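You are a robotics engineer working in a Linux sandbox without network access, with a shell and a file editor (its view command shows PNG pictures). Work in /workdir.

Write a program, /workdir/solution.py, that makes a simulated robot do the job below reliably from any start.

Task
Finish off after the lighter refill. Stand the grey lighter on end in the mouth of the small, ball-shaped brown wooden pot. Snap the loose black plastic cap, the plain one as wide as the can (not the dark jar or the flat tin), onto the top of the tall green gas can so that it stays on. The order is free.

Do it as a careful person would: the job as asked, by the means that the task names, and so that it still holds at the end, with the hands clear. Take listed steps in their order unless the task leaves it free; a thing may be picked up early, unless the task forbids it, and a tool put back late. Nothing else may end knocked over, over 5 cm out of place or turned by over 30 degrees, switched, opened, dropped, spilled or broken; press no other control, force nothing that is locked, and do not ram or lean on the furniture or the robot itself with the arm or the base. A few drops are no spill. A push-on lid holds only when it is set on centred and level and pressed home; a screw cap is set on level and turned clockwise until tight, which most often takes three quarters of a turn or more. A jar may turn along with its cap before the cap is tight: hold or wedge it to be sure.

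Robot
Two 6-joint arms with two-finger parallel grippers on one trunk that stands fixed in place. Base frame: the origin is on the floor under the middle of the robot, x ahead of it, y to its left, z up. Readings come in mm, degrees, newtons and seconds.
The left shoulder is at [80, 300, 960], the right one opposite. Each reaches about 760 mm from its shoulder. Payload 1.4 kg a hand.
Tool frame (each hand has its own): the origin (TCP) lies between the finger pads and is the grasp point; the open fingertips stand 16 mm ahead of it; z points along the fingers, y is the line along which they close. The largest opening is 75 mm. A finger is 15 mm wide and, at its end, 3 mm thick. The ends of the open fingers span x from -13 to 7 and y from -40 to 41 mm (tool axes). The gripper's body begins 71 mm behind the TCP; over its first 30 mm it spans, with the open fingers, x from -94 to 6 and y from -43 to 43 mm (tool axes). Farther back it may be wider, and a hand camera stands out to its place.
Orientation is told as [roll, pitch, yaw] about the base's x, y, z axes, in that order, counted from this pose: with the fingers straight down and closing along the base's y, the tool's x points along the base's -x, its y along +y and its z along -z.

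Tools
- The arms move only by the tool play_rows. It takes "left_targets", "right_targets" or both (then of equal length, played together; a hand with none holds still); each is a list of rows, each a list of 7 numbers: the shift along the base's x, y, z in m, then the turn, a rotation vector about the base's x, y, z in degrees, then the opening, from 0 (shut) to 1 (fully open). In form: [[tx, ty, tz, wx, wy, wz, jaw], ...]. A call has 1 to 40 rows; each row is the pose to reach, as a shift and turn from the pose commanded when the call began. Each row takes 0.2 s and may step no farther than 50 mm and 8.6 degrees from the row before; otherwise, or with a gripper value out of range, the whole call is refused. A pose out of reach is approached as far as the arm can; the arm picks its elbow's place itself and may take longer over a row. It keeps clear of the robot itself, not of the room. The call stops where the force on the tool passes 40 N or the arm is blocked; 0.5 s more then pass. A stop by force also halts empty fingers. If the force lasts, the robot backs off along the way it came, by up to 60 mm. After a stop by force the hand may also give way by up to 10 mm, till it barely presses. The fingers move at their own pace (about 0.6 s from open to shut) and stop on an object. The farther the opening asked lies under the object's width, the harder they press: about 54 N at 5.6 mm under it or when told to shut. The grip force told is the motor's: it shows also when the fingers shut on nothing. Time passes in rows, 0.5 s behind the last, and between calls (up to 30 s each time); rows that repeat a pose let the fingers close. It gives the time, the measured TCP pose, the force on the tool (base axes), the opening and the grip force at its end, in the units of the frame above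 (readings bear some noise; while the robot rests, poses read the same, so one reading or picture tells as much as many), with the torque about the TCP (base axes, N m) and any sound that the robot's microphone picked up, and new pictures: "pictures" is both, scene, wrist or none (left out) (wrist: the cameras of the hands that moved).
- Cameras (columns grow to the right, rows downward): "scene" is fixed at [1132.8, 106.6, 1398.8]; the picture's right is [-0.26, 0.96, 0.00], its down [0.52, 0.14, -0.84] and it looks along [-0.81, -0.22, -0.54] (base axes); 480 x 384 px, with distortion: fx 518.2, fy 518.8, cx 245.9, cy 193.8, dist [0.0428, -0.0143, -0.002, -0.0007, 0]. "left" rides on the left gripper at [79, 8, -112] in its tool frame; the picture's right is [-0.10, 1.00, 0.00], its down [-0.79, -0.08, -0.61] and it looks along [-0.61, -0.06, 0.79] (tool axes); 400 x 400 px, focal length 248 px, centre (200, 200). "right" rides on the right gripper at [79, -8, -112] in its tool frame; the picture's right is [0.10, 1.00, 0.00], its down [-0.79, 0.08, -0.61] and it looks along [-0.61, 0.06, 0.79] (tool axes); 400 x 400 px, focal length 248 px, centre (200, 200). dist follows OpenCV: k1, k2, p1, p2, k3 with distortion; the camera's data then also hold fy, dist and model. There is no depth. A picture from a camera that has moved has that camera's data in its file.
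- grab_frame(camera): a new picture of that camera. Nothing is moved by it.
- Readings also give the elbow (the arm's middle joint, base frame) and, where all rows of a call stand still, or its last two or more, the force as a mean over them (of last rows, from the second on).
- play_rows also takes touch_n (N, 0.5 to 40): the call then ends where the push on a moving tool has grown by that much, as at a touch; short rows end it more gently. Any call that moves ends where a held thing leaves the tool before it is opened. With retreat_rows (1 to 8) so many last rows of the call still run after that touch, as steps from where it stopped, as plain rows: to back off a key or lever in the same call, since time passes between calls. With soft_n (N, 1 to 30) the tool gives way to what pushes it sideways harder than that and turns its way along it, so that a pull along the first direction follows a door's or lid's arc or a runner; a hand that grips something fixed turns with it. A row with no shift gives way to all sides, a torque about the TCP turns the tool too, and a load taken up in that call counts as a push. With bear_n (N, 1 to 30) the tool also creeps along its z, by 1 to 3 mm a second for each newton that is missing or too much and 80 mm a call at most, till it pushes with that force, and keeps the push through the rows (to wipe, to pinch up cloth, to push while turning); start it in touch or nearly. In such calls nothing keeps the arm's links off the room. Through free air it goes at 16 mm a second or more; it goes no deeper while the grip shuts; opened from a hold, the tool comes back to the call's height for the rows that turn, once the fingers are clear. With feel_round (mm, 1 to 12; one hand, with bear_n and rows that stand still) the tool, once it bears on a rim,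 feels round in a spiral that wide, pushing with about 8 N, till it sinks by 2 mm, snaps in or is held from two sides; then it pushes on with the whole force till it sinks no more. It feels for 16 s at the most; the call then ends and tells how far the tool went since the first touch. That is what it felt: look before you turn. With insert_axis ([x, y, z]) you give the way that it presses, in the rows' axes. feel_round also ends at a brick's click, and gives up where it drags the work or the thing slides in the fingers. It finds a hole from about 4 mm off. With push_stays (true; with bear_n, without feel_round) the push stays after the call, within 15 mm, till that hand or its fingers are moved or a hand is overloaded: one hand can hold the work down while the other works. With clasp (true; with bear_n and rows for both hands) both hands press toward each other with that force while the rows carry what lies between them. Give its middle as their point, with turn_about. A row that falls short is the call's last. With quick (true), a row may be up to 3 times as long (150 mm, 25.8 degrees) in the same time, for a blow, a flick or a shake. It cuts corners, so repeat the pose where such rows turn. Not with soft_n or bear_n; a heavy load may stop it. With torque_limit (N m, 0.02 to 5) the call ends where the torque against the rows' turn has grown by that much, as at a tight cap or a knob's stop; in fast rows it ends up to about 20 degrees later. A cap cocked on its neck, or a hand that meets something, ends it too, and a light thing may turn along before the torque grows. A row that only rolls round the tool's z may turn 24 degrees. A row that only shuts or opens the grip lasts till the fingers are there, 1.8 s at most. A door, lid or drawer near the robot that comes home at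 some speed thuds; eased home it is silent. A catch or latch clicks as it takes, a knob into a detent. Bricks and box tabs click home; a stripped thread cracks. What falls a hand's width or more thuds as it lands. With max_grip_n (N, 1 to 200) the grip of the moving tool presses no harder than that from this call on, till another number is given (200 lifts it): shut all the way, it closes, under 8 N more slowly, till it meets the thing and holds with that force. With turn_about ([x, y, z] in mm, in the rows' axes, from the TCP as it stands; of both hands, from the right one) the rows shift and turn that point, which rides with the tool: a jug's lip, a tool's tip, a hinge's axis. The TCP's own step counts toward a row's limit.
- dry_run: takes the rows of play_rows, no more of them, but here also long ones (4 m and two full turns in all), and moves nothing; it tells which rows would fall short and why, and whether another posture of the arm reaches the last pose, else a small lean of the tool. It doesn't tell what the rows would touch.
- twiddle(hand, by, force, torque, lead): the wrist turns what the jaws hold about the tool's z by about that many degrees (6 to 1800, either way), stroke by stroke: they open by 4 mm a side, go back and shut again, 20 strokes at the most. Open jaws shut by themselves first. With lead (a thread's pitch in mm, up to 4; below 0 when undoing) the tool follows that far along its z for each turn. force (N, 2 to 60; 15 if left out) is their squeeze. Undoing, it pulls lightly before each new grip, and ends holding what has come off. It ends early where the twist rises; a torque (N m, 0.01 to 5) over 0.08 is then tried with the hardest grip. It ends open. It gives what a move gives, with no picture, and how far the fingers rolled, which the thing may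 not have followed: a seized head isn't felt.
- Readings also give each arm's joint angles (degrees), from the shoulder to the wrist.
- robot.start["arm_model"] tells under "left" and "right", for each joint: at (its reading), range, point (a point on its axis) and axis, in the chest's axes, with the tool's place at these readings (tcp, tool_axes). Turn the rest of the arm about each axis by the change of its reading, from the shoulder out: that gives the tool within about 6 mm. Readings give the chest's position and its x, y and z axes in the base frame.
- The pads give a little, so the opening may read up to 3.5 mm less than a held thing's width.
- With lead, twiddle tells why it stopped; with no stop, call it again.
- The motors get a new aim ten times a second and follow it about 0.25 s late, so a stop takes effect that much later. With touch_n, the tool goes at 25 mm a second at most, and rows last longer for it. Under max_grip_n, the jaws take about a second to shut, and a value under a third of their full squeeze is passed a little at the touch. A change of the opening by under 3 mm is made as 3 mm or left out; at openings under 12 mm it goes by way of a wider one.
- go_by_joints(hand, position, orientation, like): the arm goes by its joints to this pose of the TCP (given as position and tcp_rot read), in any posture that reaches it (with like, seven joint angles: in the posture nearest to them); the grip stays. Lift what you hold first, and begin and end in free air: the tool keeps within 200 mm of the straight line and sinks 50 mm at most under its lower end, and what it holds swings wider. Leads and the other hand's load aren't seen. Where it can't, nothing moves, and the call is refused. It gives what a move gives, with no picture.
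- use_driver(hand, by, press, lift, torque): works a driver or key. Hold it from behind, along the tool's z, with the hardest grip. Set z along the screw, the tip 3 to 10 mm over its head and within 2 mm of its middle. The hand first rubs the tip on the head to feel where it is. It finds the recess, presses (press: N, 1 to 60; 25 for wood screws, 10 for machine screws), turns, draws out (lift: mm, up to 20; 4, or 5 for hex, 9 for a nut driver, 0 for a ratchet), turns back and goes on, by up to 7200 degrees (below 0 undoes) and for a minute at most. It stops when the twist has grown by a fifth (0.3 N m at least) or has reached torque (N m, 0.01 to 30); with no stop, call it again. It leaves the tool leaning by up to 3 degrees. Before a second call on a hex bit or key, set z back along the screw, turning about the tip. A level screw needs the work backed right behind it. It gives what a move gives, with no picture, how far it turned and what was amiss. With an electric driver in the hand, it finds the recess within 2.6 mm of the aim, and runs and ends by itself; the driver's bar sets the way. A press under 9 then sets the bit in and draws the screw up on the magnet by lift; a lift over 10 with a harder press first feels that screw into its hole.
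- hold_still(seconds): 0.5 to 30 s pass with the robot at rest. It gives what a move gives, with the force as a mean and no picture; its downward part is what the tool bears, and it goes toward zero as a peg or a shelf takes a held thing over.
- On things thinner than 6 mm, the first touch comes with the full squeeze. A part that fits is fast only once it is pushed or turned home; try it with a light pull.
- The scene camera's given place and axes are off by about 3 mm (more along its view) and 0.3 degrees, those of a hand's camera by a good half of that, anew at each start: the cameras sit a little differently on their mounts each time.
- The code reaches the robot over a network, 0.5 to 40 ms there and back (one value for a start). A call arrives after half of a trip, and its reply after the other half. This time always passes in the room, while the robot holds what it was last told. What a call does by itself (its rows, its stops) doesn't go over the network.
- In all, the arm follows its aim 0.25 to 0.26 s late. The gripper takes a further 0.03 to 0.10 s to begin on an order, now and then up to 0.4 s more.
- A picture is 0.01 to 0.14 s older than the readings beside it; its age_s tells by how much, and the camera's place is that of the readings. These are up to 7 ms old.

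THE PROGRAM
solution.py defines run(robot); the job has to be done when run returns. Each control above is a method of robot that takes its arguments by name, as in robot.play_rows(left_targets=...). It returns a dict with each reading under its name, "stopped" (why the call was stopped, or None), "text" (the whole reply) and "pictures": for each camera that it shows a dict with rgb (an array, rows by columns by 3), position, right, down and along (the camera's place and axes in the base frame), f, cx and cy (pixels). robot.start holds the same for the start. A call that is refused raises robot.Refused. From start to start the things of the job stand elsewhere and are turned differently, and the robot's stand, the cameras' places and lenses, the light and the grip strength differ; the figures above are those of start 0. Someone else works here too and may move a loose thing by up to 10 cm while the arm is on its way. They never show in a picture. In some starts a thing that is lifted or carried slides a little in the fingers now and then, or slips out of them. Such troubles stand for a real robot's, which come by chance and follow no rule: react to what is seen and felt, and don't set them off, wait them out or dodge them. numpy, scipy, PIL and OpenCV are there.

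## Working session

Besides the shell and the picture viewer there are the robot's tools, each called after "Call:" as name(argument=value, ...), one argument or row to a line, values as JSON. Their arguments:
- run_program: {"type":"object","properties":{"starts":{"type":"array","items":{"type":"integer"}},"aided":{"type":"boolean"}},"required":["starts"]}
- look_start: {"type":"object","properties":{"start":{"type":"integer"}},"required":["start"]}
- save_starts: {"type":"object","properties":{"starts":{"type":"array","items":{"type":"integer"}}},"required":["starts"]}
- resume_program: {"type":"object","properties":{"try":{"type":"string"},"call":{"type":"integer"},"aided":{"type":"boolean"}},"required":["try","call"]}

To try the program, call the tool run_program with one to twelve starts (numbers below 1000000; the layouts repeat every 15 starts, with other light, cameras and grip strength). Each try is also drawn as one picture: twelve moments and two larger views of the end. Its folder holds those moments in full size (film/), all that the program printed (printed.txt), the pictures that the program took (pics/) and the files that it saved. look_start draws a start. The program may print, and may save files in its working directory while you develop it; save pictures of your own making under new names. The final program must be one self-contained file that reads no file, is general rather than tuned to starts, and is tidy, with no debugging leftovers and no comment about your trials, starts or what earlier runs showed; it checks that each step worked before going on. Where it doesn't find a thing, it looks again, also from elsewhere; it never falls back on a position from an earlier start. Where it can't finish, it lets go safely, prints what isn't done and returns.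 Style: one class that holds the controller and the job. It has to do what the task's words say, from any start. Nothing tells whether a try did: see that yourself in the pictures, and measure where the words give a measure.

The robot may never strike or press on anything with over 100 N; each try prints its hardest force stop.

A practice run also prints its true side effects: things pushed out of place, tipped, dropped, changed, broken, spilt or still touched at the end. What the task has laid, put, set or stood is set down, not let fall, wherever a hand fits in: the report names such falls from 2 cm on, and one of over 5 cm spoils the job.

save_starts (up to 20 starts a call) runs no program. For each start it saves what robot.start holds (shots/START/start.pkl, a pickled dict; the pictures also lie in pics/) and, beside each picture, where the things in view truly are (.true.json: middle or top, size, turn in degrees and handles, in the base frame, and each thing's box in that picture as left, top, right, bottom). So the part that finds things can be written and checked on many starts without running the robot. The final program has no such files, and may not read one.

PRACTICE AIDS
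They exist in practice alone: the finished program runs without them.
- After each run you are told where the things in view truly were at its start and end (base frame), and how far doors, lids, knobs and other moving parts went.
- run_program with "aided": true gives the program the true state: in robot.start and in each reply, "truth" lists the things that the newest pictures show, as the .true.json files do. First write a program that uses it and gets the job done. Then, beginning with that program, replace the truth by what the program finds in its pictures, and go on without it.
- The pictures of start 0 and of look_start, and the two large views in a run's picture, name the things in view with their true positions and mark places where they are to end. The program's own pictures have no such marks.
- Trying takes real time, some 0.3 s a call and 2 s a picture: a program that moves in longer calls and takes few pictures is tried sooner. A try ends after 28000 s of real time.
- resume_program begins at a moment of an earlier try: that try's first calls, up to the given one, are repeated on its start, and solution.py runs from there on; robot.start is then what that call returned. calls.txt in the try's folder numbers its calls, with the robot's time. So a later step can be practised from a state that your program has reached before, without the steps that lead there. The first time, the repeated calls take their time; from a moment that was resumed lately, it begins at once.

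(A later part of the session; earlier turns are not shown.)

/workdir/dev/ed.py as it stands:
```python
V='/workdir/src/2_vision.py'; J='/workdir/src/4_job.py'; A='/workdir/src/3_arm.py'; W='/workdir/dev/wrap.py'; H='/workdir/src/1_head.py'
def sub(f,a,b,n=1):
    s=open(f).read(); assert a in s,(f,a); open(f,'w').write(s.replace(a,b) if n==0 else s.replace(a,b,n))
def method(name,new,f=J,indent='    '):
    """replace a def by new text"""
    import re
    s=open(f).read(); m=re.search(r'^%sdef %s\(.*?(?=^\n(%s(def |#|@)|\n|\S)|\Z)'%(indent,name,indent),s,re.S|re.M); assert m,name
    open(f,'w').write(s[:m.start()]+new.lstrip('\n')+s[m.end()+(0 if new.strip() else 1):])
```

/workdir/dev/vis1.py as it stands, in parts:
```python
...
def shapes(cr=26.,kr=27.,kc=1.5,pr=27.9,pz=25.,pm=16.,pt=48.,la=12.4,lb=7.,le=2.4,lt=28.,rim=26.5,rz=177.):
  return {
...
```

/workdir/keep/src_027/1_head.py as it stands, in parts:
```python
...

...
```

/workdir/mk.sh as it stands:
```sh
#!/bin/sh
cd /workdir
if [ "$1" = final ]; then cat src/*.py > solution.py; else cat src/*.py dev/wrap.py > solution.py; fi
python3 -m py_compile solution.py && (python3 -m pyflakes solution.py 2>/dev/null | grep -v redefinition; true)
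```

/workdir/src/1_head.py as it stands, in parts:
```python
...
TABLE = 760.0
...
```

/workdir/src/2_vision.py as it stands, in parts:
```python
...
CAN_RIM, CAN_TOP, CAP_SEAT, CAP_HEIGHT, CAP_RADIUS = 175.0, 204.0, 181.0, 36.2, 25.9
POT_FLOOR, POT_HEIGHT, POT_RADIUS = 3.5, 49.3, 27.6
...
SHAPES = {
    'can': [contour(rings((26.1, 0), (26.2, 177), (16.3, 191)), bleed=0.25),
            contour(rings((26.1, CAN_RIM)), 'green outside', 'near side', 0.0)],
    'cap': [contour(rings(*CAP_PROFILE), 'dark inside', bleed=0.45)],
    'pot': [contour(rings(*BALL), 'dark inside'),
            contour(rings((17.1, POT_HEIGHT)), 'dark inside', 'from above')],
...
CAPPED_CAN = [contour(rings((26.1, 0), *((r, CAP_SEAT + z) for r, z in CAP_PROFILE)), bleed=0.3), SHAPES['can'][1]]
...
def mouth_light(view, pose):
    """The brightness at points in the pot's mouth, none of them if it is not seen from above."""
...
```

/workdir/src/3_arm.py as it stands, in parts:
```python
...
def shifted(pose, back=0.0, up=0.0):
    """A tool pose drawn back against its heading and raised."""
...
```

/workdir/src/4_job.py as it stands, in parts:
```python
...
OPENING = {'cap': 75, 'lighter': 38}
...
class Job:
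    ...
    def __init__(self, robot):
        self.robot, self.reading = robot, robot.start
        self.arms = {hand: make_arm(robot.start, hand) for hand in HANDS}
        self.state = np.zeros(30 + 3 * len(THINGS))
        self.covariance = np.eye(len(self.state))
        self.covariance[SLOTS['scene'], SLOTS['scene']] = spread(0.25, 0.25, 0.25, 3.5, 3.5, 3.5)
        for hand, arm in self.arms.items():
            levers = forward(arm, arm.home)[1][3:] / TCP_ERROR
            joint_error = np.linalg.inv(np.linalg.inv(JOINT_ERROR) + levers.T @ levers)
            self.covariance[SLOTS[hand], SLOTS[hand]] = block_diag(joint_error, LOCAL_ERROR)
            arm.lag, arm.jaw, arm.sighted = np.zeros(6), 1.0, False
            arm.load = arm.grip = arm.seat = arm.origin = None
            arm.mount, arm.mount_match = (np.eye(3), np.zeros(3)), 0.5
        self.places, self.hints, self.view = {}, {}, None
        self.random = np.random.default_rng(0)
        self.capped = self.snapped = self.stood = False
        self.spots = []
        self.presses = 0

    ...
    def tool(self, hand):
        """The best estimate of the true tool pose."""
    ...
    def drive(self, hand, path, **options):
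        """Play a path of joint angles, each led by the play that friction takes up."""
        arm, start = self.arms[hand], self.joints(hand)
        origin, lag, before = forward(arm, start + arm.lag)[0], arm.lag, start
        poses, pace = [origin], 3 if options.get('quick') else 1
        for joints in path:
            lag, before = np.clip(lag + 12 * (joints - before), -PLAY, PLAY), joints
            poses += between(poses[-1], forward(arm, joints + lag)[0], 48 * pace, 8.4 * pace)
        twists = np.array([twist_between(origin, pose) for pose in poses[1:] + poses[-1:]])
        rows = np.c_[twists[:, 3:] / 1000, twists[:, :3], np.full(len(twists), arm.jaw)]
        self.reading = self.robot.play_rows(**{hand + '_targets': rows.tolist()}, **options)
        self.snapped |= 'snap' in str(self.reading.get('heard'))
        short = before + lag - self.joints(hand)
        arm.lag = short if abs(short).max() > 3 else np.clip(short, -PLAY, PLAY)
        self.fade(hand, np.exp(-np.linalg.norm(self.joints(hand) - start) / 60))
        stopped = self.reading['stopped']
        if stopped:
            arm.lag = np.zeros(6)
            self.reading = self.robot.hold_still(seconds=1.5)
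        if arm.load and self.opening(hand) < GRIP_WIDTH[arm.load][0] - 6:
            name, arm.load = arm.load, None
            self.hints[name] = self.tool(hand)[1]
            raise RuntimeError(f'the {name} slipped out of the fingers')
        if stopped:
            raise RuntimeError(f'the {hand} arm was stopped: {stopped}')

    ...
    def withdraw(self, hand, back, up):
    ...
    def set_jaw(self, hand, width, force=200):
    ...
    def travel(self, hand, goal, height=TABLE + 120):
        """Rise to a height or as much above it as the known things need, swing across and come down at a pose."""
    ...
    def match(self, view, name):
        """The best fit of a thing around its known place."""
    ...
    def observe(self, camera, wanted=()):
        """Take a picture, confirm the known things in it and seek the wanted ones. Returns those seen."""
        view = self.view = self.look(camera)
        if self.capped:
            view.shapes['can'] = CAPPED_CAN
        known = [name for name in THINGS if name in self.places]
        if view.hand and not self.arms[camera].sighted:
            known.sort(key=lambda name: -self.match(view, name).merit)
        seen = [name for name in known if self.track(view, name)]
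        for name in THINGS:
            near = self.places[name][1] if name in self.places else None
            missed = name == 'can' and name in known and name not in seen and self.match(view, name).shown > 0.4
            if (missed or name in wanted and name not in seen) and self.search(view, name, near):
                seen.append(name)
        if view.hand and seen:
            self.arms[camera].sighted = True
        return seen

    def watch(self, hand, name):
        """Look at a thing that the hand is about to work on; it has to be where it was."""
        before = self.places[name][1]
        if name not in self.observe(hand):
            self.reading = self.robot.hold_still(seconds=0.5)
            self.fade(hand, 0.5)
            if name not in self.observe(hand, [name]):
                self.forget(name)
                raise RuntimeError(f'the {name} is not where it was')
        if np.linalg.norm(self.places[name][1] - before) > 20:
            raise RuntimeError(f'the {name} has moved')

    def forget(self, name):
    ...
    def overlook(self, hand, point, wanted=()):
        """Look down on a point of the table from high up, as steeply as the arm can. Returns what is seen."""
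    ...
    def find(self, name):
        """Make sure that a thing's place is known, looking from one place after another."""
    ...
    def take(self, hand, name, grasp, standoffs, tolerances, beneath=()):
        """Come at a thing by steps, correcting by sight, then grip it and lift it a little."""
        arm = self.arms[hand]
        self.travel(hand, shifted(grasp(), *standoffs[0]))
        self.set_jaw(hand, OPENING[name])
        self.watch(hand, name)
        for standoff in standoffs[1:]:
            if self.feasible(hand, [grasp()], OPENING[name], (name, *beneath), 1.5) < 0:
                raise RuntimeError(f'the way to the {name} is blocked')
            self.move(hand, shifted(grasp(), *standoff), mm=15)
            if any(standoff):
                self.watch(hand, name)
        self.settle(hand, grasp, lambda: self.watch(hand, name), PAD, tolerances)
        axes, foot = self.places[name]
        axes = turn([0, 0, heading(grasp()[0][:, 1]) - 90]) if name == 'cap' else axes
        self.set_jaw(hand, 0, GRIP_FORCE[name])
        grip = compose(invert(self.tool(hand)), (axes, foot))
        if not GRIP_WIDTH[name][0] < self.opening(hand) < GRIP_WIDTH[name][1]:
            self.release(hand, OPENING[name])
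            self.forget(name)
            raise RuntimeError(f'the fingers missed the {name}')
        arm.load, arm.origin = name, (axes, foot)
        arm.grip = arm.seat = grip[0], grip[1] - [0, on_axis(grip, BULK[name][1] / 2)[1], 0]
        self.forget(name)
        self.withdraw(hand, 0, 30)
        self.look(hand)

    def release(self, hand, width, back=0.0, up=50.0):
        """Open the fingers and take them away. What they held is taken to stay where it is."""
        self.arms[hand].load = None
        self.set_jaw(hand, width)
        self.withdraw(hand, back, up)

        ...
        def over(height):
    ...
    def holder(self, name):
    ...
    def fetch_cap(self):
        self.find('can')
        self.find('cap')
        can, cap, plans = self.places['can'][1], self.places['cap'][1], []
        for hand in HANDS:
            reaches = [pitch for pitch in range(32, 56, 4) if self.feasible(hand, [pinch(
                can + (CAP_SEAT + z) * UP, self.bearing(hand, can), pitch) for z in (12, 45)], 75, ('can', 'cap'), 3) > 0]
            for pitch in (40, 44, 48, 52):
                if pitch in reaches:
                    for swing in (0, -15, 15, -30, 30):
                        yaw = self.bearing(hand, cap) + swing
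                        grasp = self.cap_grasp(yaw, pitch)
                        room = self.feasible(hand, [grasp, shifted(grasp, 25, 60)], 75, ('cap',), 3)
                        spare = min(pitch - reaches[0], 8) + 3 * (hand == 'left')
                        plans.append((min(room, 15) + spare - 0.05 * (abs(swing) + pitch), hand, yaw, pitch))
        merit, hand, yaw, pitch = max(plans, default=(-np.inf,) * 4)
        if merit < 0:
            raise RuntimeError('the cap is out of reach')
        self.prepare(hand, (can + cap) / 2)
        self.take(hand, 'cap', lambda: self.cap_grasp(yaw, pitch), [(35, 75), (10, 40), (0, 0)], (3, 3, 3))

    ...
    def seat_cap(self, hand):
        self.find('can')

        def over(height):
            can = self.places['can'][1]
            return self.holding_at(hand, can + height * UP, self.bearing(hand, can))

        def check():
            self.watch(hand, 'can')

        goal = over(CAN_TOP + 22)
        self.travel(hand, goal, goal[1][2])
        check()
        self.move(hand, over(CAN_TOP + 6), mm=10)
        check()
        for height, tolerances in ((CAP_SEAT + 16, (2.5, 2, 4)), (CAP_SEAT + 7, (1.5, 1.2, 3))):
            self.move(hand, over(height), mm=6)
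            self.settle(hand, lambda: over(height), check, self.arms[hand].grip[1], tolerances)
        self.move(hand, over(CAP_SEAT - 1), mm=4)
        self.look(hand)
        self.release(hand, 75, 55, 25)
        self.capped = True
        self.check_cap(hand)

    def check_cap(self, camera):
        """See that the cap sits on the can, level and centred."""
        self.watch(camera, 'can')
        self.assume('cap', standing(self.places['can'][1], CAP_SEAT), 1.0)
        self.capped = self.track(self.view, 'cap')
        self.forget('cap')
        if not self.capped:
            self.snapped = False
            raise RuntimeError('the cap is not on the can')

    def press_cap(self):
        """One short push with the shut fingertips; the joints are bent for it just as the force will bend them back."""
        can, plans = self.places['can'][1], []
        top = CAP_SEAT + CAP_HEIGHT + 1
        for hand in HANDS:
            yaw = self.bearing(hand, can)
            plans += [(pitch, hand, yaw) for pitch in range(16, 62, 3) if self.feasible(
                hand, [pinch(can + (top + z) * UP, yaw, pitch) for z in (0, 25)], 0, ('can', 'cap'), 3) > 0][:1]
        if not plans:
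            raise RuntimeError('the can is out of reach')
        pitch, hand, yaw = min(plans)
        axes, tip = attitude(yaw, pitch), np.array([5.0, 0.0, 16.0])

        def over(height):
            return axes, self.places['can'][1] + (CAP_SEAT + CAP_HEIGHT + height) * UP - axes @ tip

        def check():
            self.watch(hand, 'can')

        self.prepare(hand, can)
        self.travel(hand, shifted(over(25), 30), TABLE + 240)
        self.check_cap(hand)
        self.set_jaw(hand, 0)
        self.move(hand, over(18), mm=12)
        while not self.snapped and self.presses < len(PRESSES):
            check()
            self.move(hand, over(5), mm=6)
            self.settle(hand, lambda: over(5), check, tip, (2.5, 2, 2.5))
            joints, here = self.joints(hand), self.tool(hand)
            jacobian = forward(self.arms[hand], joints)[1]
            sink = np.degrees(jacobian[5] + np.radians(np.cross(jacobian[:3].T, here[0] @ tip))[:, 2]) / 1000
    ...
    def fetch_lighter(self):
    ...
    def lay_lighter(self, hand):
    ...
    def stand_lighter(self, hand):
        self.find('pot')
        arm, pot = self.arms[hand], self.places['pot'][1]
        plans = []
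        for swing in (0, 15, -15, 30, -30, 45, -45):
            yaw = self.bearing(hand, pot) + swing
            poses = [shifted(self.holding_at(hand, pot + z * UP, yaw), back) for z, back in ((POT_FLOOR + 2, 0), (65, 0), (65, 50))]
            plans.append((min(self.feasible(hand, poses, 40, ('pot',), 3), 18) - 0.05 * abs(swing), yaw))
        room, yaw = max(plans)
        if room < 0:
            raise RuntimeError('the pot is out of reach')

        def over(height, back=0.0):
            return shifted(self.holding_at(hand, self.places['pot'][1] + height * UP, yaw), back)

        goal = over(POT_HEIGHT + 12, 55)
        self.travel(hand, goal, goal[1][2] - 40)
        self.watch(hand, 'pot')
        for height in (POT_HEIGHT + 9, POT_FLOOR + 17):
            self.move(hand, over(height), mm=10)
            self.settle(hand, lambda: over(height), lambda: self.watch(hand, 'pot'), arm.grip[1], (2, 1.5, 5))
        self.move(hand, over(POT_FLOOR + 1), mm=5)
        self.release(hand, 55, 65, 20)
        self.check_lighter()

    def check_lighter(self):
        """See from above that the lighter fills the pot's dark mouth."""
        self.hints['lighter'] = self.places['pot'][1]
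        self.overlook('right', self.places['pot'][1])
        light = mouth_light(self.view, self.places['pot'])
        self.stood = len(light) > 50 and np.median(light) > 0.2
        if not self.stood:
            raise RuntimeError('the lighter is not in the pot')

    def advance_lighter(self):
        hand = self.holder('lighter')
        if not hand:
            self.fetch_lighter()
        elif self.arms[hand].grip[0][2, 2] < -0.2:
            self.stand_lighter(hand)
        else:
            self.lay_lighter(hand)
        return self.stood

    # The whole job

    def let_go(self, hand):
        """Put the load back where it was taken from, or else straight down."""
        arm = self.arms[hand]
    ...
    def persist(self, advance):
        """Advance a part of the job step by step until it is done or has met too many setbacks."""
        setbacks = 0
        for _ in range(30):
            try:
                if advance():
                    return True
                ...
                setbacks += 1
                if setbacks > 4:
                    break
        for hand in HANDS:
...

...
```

View /workdir/v/a.png

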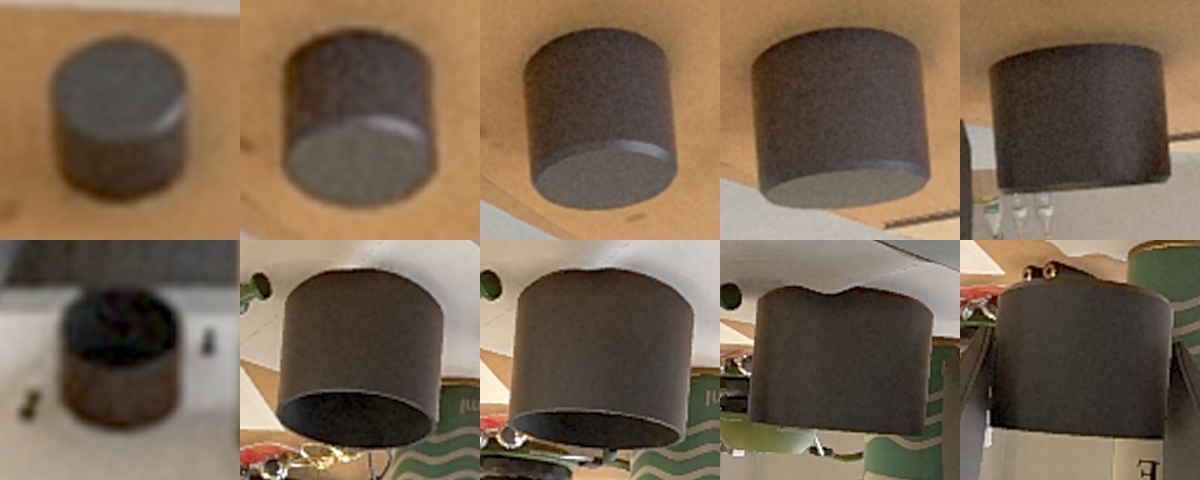

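```bash
cd /workdir && python3 - <<'E'
import sys; sys.path.insert(0,'dev')
from ed import *
sub(J,"self.capped = self.snapped = self.stood = False","self.potted = self.capped = self.snapped = False  # the first two only until a look shows otherwise")
sub(J,"""        if self.capped:
            view.shapes['can'] = CAPPED_CAN
""","""        if self.capped and not self.holder('cap'):
            bare = self.match(view, 'can').merit if 'can' in self.places else 0
            view.shapes['can'] = CAPPED_CAN
            if bare and bare > self.match(view, 'can').merit + 0.1:
                view.shapes['can'] = SHAPES['can']
""")
sub(J,"""        goal = over(CAN_TOP + 22)
""","""        goal, self.capped = over(CAN_TOP + 22), True
""")
sub(J,"""        self.release(hand, 75, 55, 25)
        self.capped = True
""","""        self.release(hand, 75, 55, 25)
""")
sub(J,"""        self.forget('cap')
        if not self.capped:""","""        del self.places['cap']
        if not self.capped:""")
sub(J,"""        can, plans = self.places['can'][1], []
        top =""","""        self.find('can')
        can, plans = self.places['can'][1], []
        top =""")
sub(J,"""        self.travel(hand, shifted(over(25), 30), TABLE + 240)
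""","""        self.travel(hand, shifted(over(25), 30), TABLE + 240)
        self.set_jaw(hand, 75)
""")
sub(J,"""        goal = over(POT_HEIGHT + 12, 55)
""","""        goal, self.potted = over(POT_HEIGHT + 12, 55), True
""")
sub(J,"""        self.release(hand, 55, 65, 20)
        self.check_lighter()
""","""        self.release(hand, 55, 65, 20)
""")
method('check_lighter','''
    def check_lighter(self):
        """See from above that the lighter fills the pot's dark mouth."""
        self.find('pot')
        self.overlook('right', self.places['pot'][1], ['pot'])
        light = mouth_light(self.view, self.places['pot'])
        self.potted = len(light) > 50 and np.median(light) > 0.2
        if not self.potted:
            raise RuntimeError('the lighter is not in the pot')
''')
method('advance_lighter','''
    def advance_lighter(self):
        hand = self.holder('lighter')
        if hand and self.arms[hand].grip[0][2, 2] < -0.2:
            self.stand_lighter(hand)
        elif hand:
            self.lay_lighter(hand)
        elif self.potted:
            self.check_lighter()
            return True
        else:
            self.fetch_lighter()
        return False
''')
sub(J,"""        self.arms[hand].load = None
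        self.set_jaw(hand, width)
""","""        self.unload(hand)
        self.set_jaw(hand, width)
""")
sub(J,"""            name, arm.load = arm.load, None
            self.hints[name] = self.tool(hand)[1]
            raise RuntimeError(f'the {name} slipped out of the fingers')
""","""            raise RuntimeError(f'the {self.unload(hand)} slipped out of the fingers')
""")
sub(J,"""    def release(self""","""    def unload(self, hand):
        name, self.arms[hand].load = self.arms[hand].load, None
        self.hints[name] = self.tool(hand)[1]
        return name

    def release(self""")
E
grep -n "stood" src/*.py; grep -n "pot" runs/027_start202/log.txt | tail -4 | cut -c1-200; grep -h "search pot\|track pot" runs/027*/log.txt | awk '{print $2,$3,$4,$5}' | sort | uniq -c
```

```text
71:   [44 right] track pot ok merit 0.96 m 0.96 sh 0.59 sur 0.5 tw [0.9, 0.0, -0.2] at [645.3, -273.4, 785.0]
75:   [46 right] track pot ok merit 0.85 m 0.85 sh 0.85 sur 1.4 tw [0.3, 2.4, -0.4] at [645.4, -273.3, 785.0]
86:   [53 right] track pot ok merit 0.91 m 0.91 sh 1.00 sur 1.1 tw [4.1, 0.9, -1.2] at [645.8, -273.4, 785.0]
154:   [95 scene] track pot ok merit 0.72 m 0.72 sh 1.00 sur 0.8 tw [-8.8, -1.4, -10.7] at [647.9, -274.6, 785.0]
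      4 left] track pot ok
     41 right] track pot ok
      6 scene] search pot ok
      6 scene] track pot ok
```

```bash
cd /workdir && python3 - <<'E'
import sys; sys.path.insert(0,'dev')
from ed import *
sub(J,"self.overlook('right', self.places['pot'][1], ['pot'])","self.overlook('right', self.places['pot'][1])")
sub(J,"""            self.release(hand, OPENING[name])
            self.forget(name)
""","""            self.forget(name)
            self.set_jaw(hand, OPENING[name])
            self.withdraw(hand, 0, 50)
""")
sub(J,"if setbacks > 4:","if setbacks > 6:")
E
sed -i 's/ and (ok or fit.shown > 0.15) and name != .torch./ and (ok or fit.shown > 0.15) and name != "torch"/' dev/wrap.py; ./mk.sh; cd dev && OMP_NUM_THREADS=1 timeout 500 python3 mock.py 6 0
```

```text
0 ok  can [549. 113.] pot [ 569. -249.] rows 463 calls 52 cpu 7 (3, 'pot') []
1 ok  can [499. 113.] pot [ 586. -285.] rows 473 calls 53 cpu 6 (2, 'pot') []
2 ok  can [499.  63.] pot [ 581. -265.] rows 470 calls 54 cpu 5 (3, 'pot') []
3 ok  can [499. 113.] pot [ 635. -175.] rows 455 calls 51 cpu 7 (2, 'pot') []
4 ok  can [499. 113.] pot [ 501. -195.] rows 501 calls 54 cpu 5 (3, 'pot') []
5 ok  can [499. 113.] pot [ 723. -156.] rows 461 calls 52 cpu 5 (3, 'pot') []
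```

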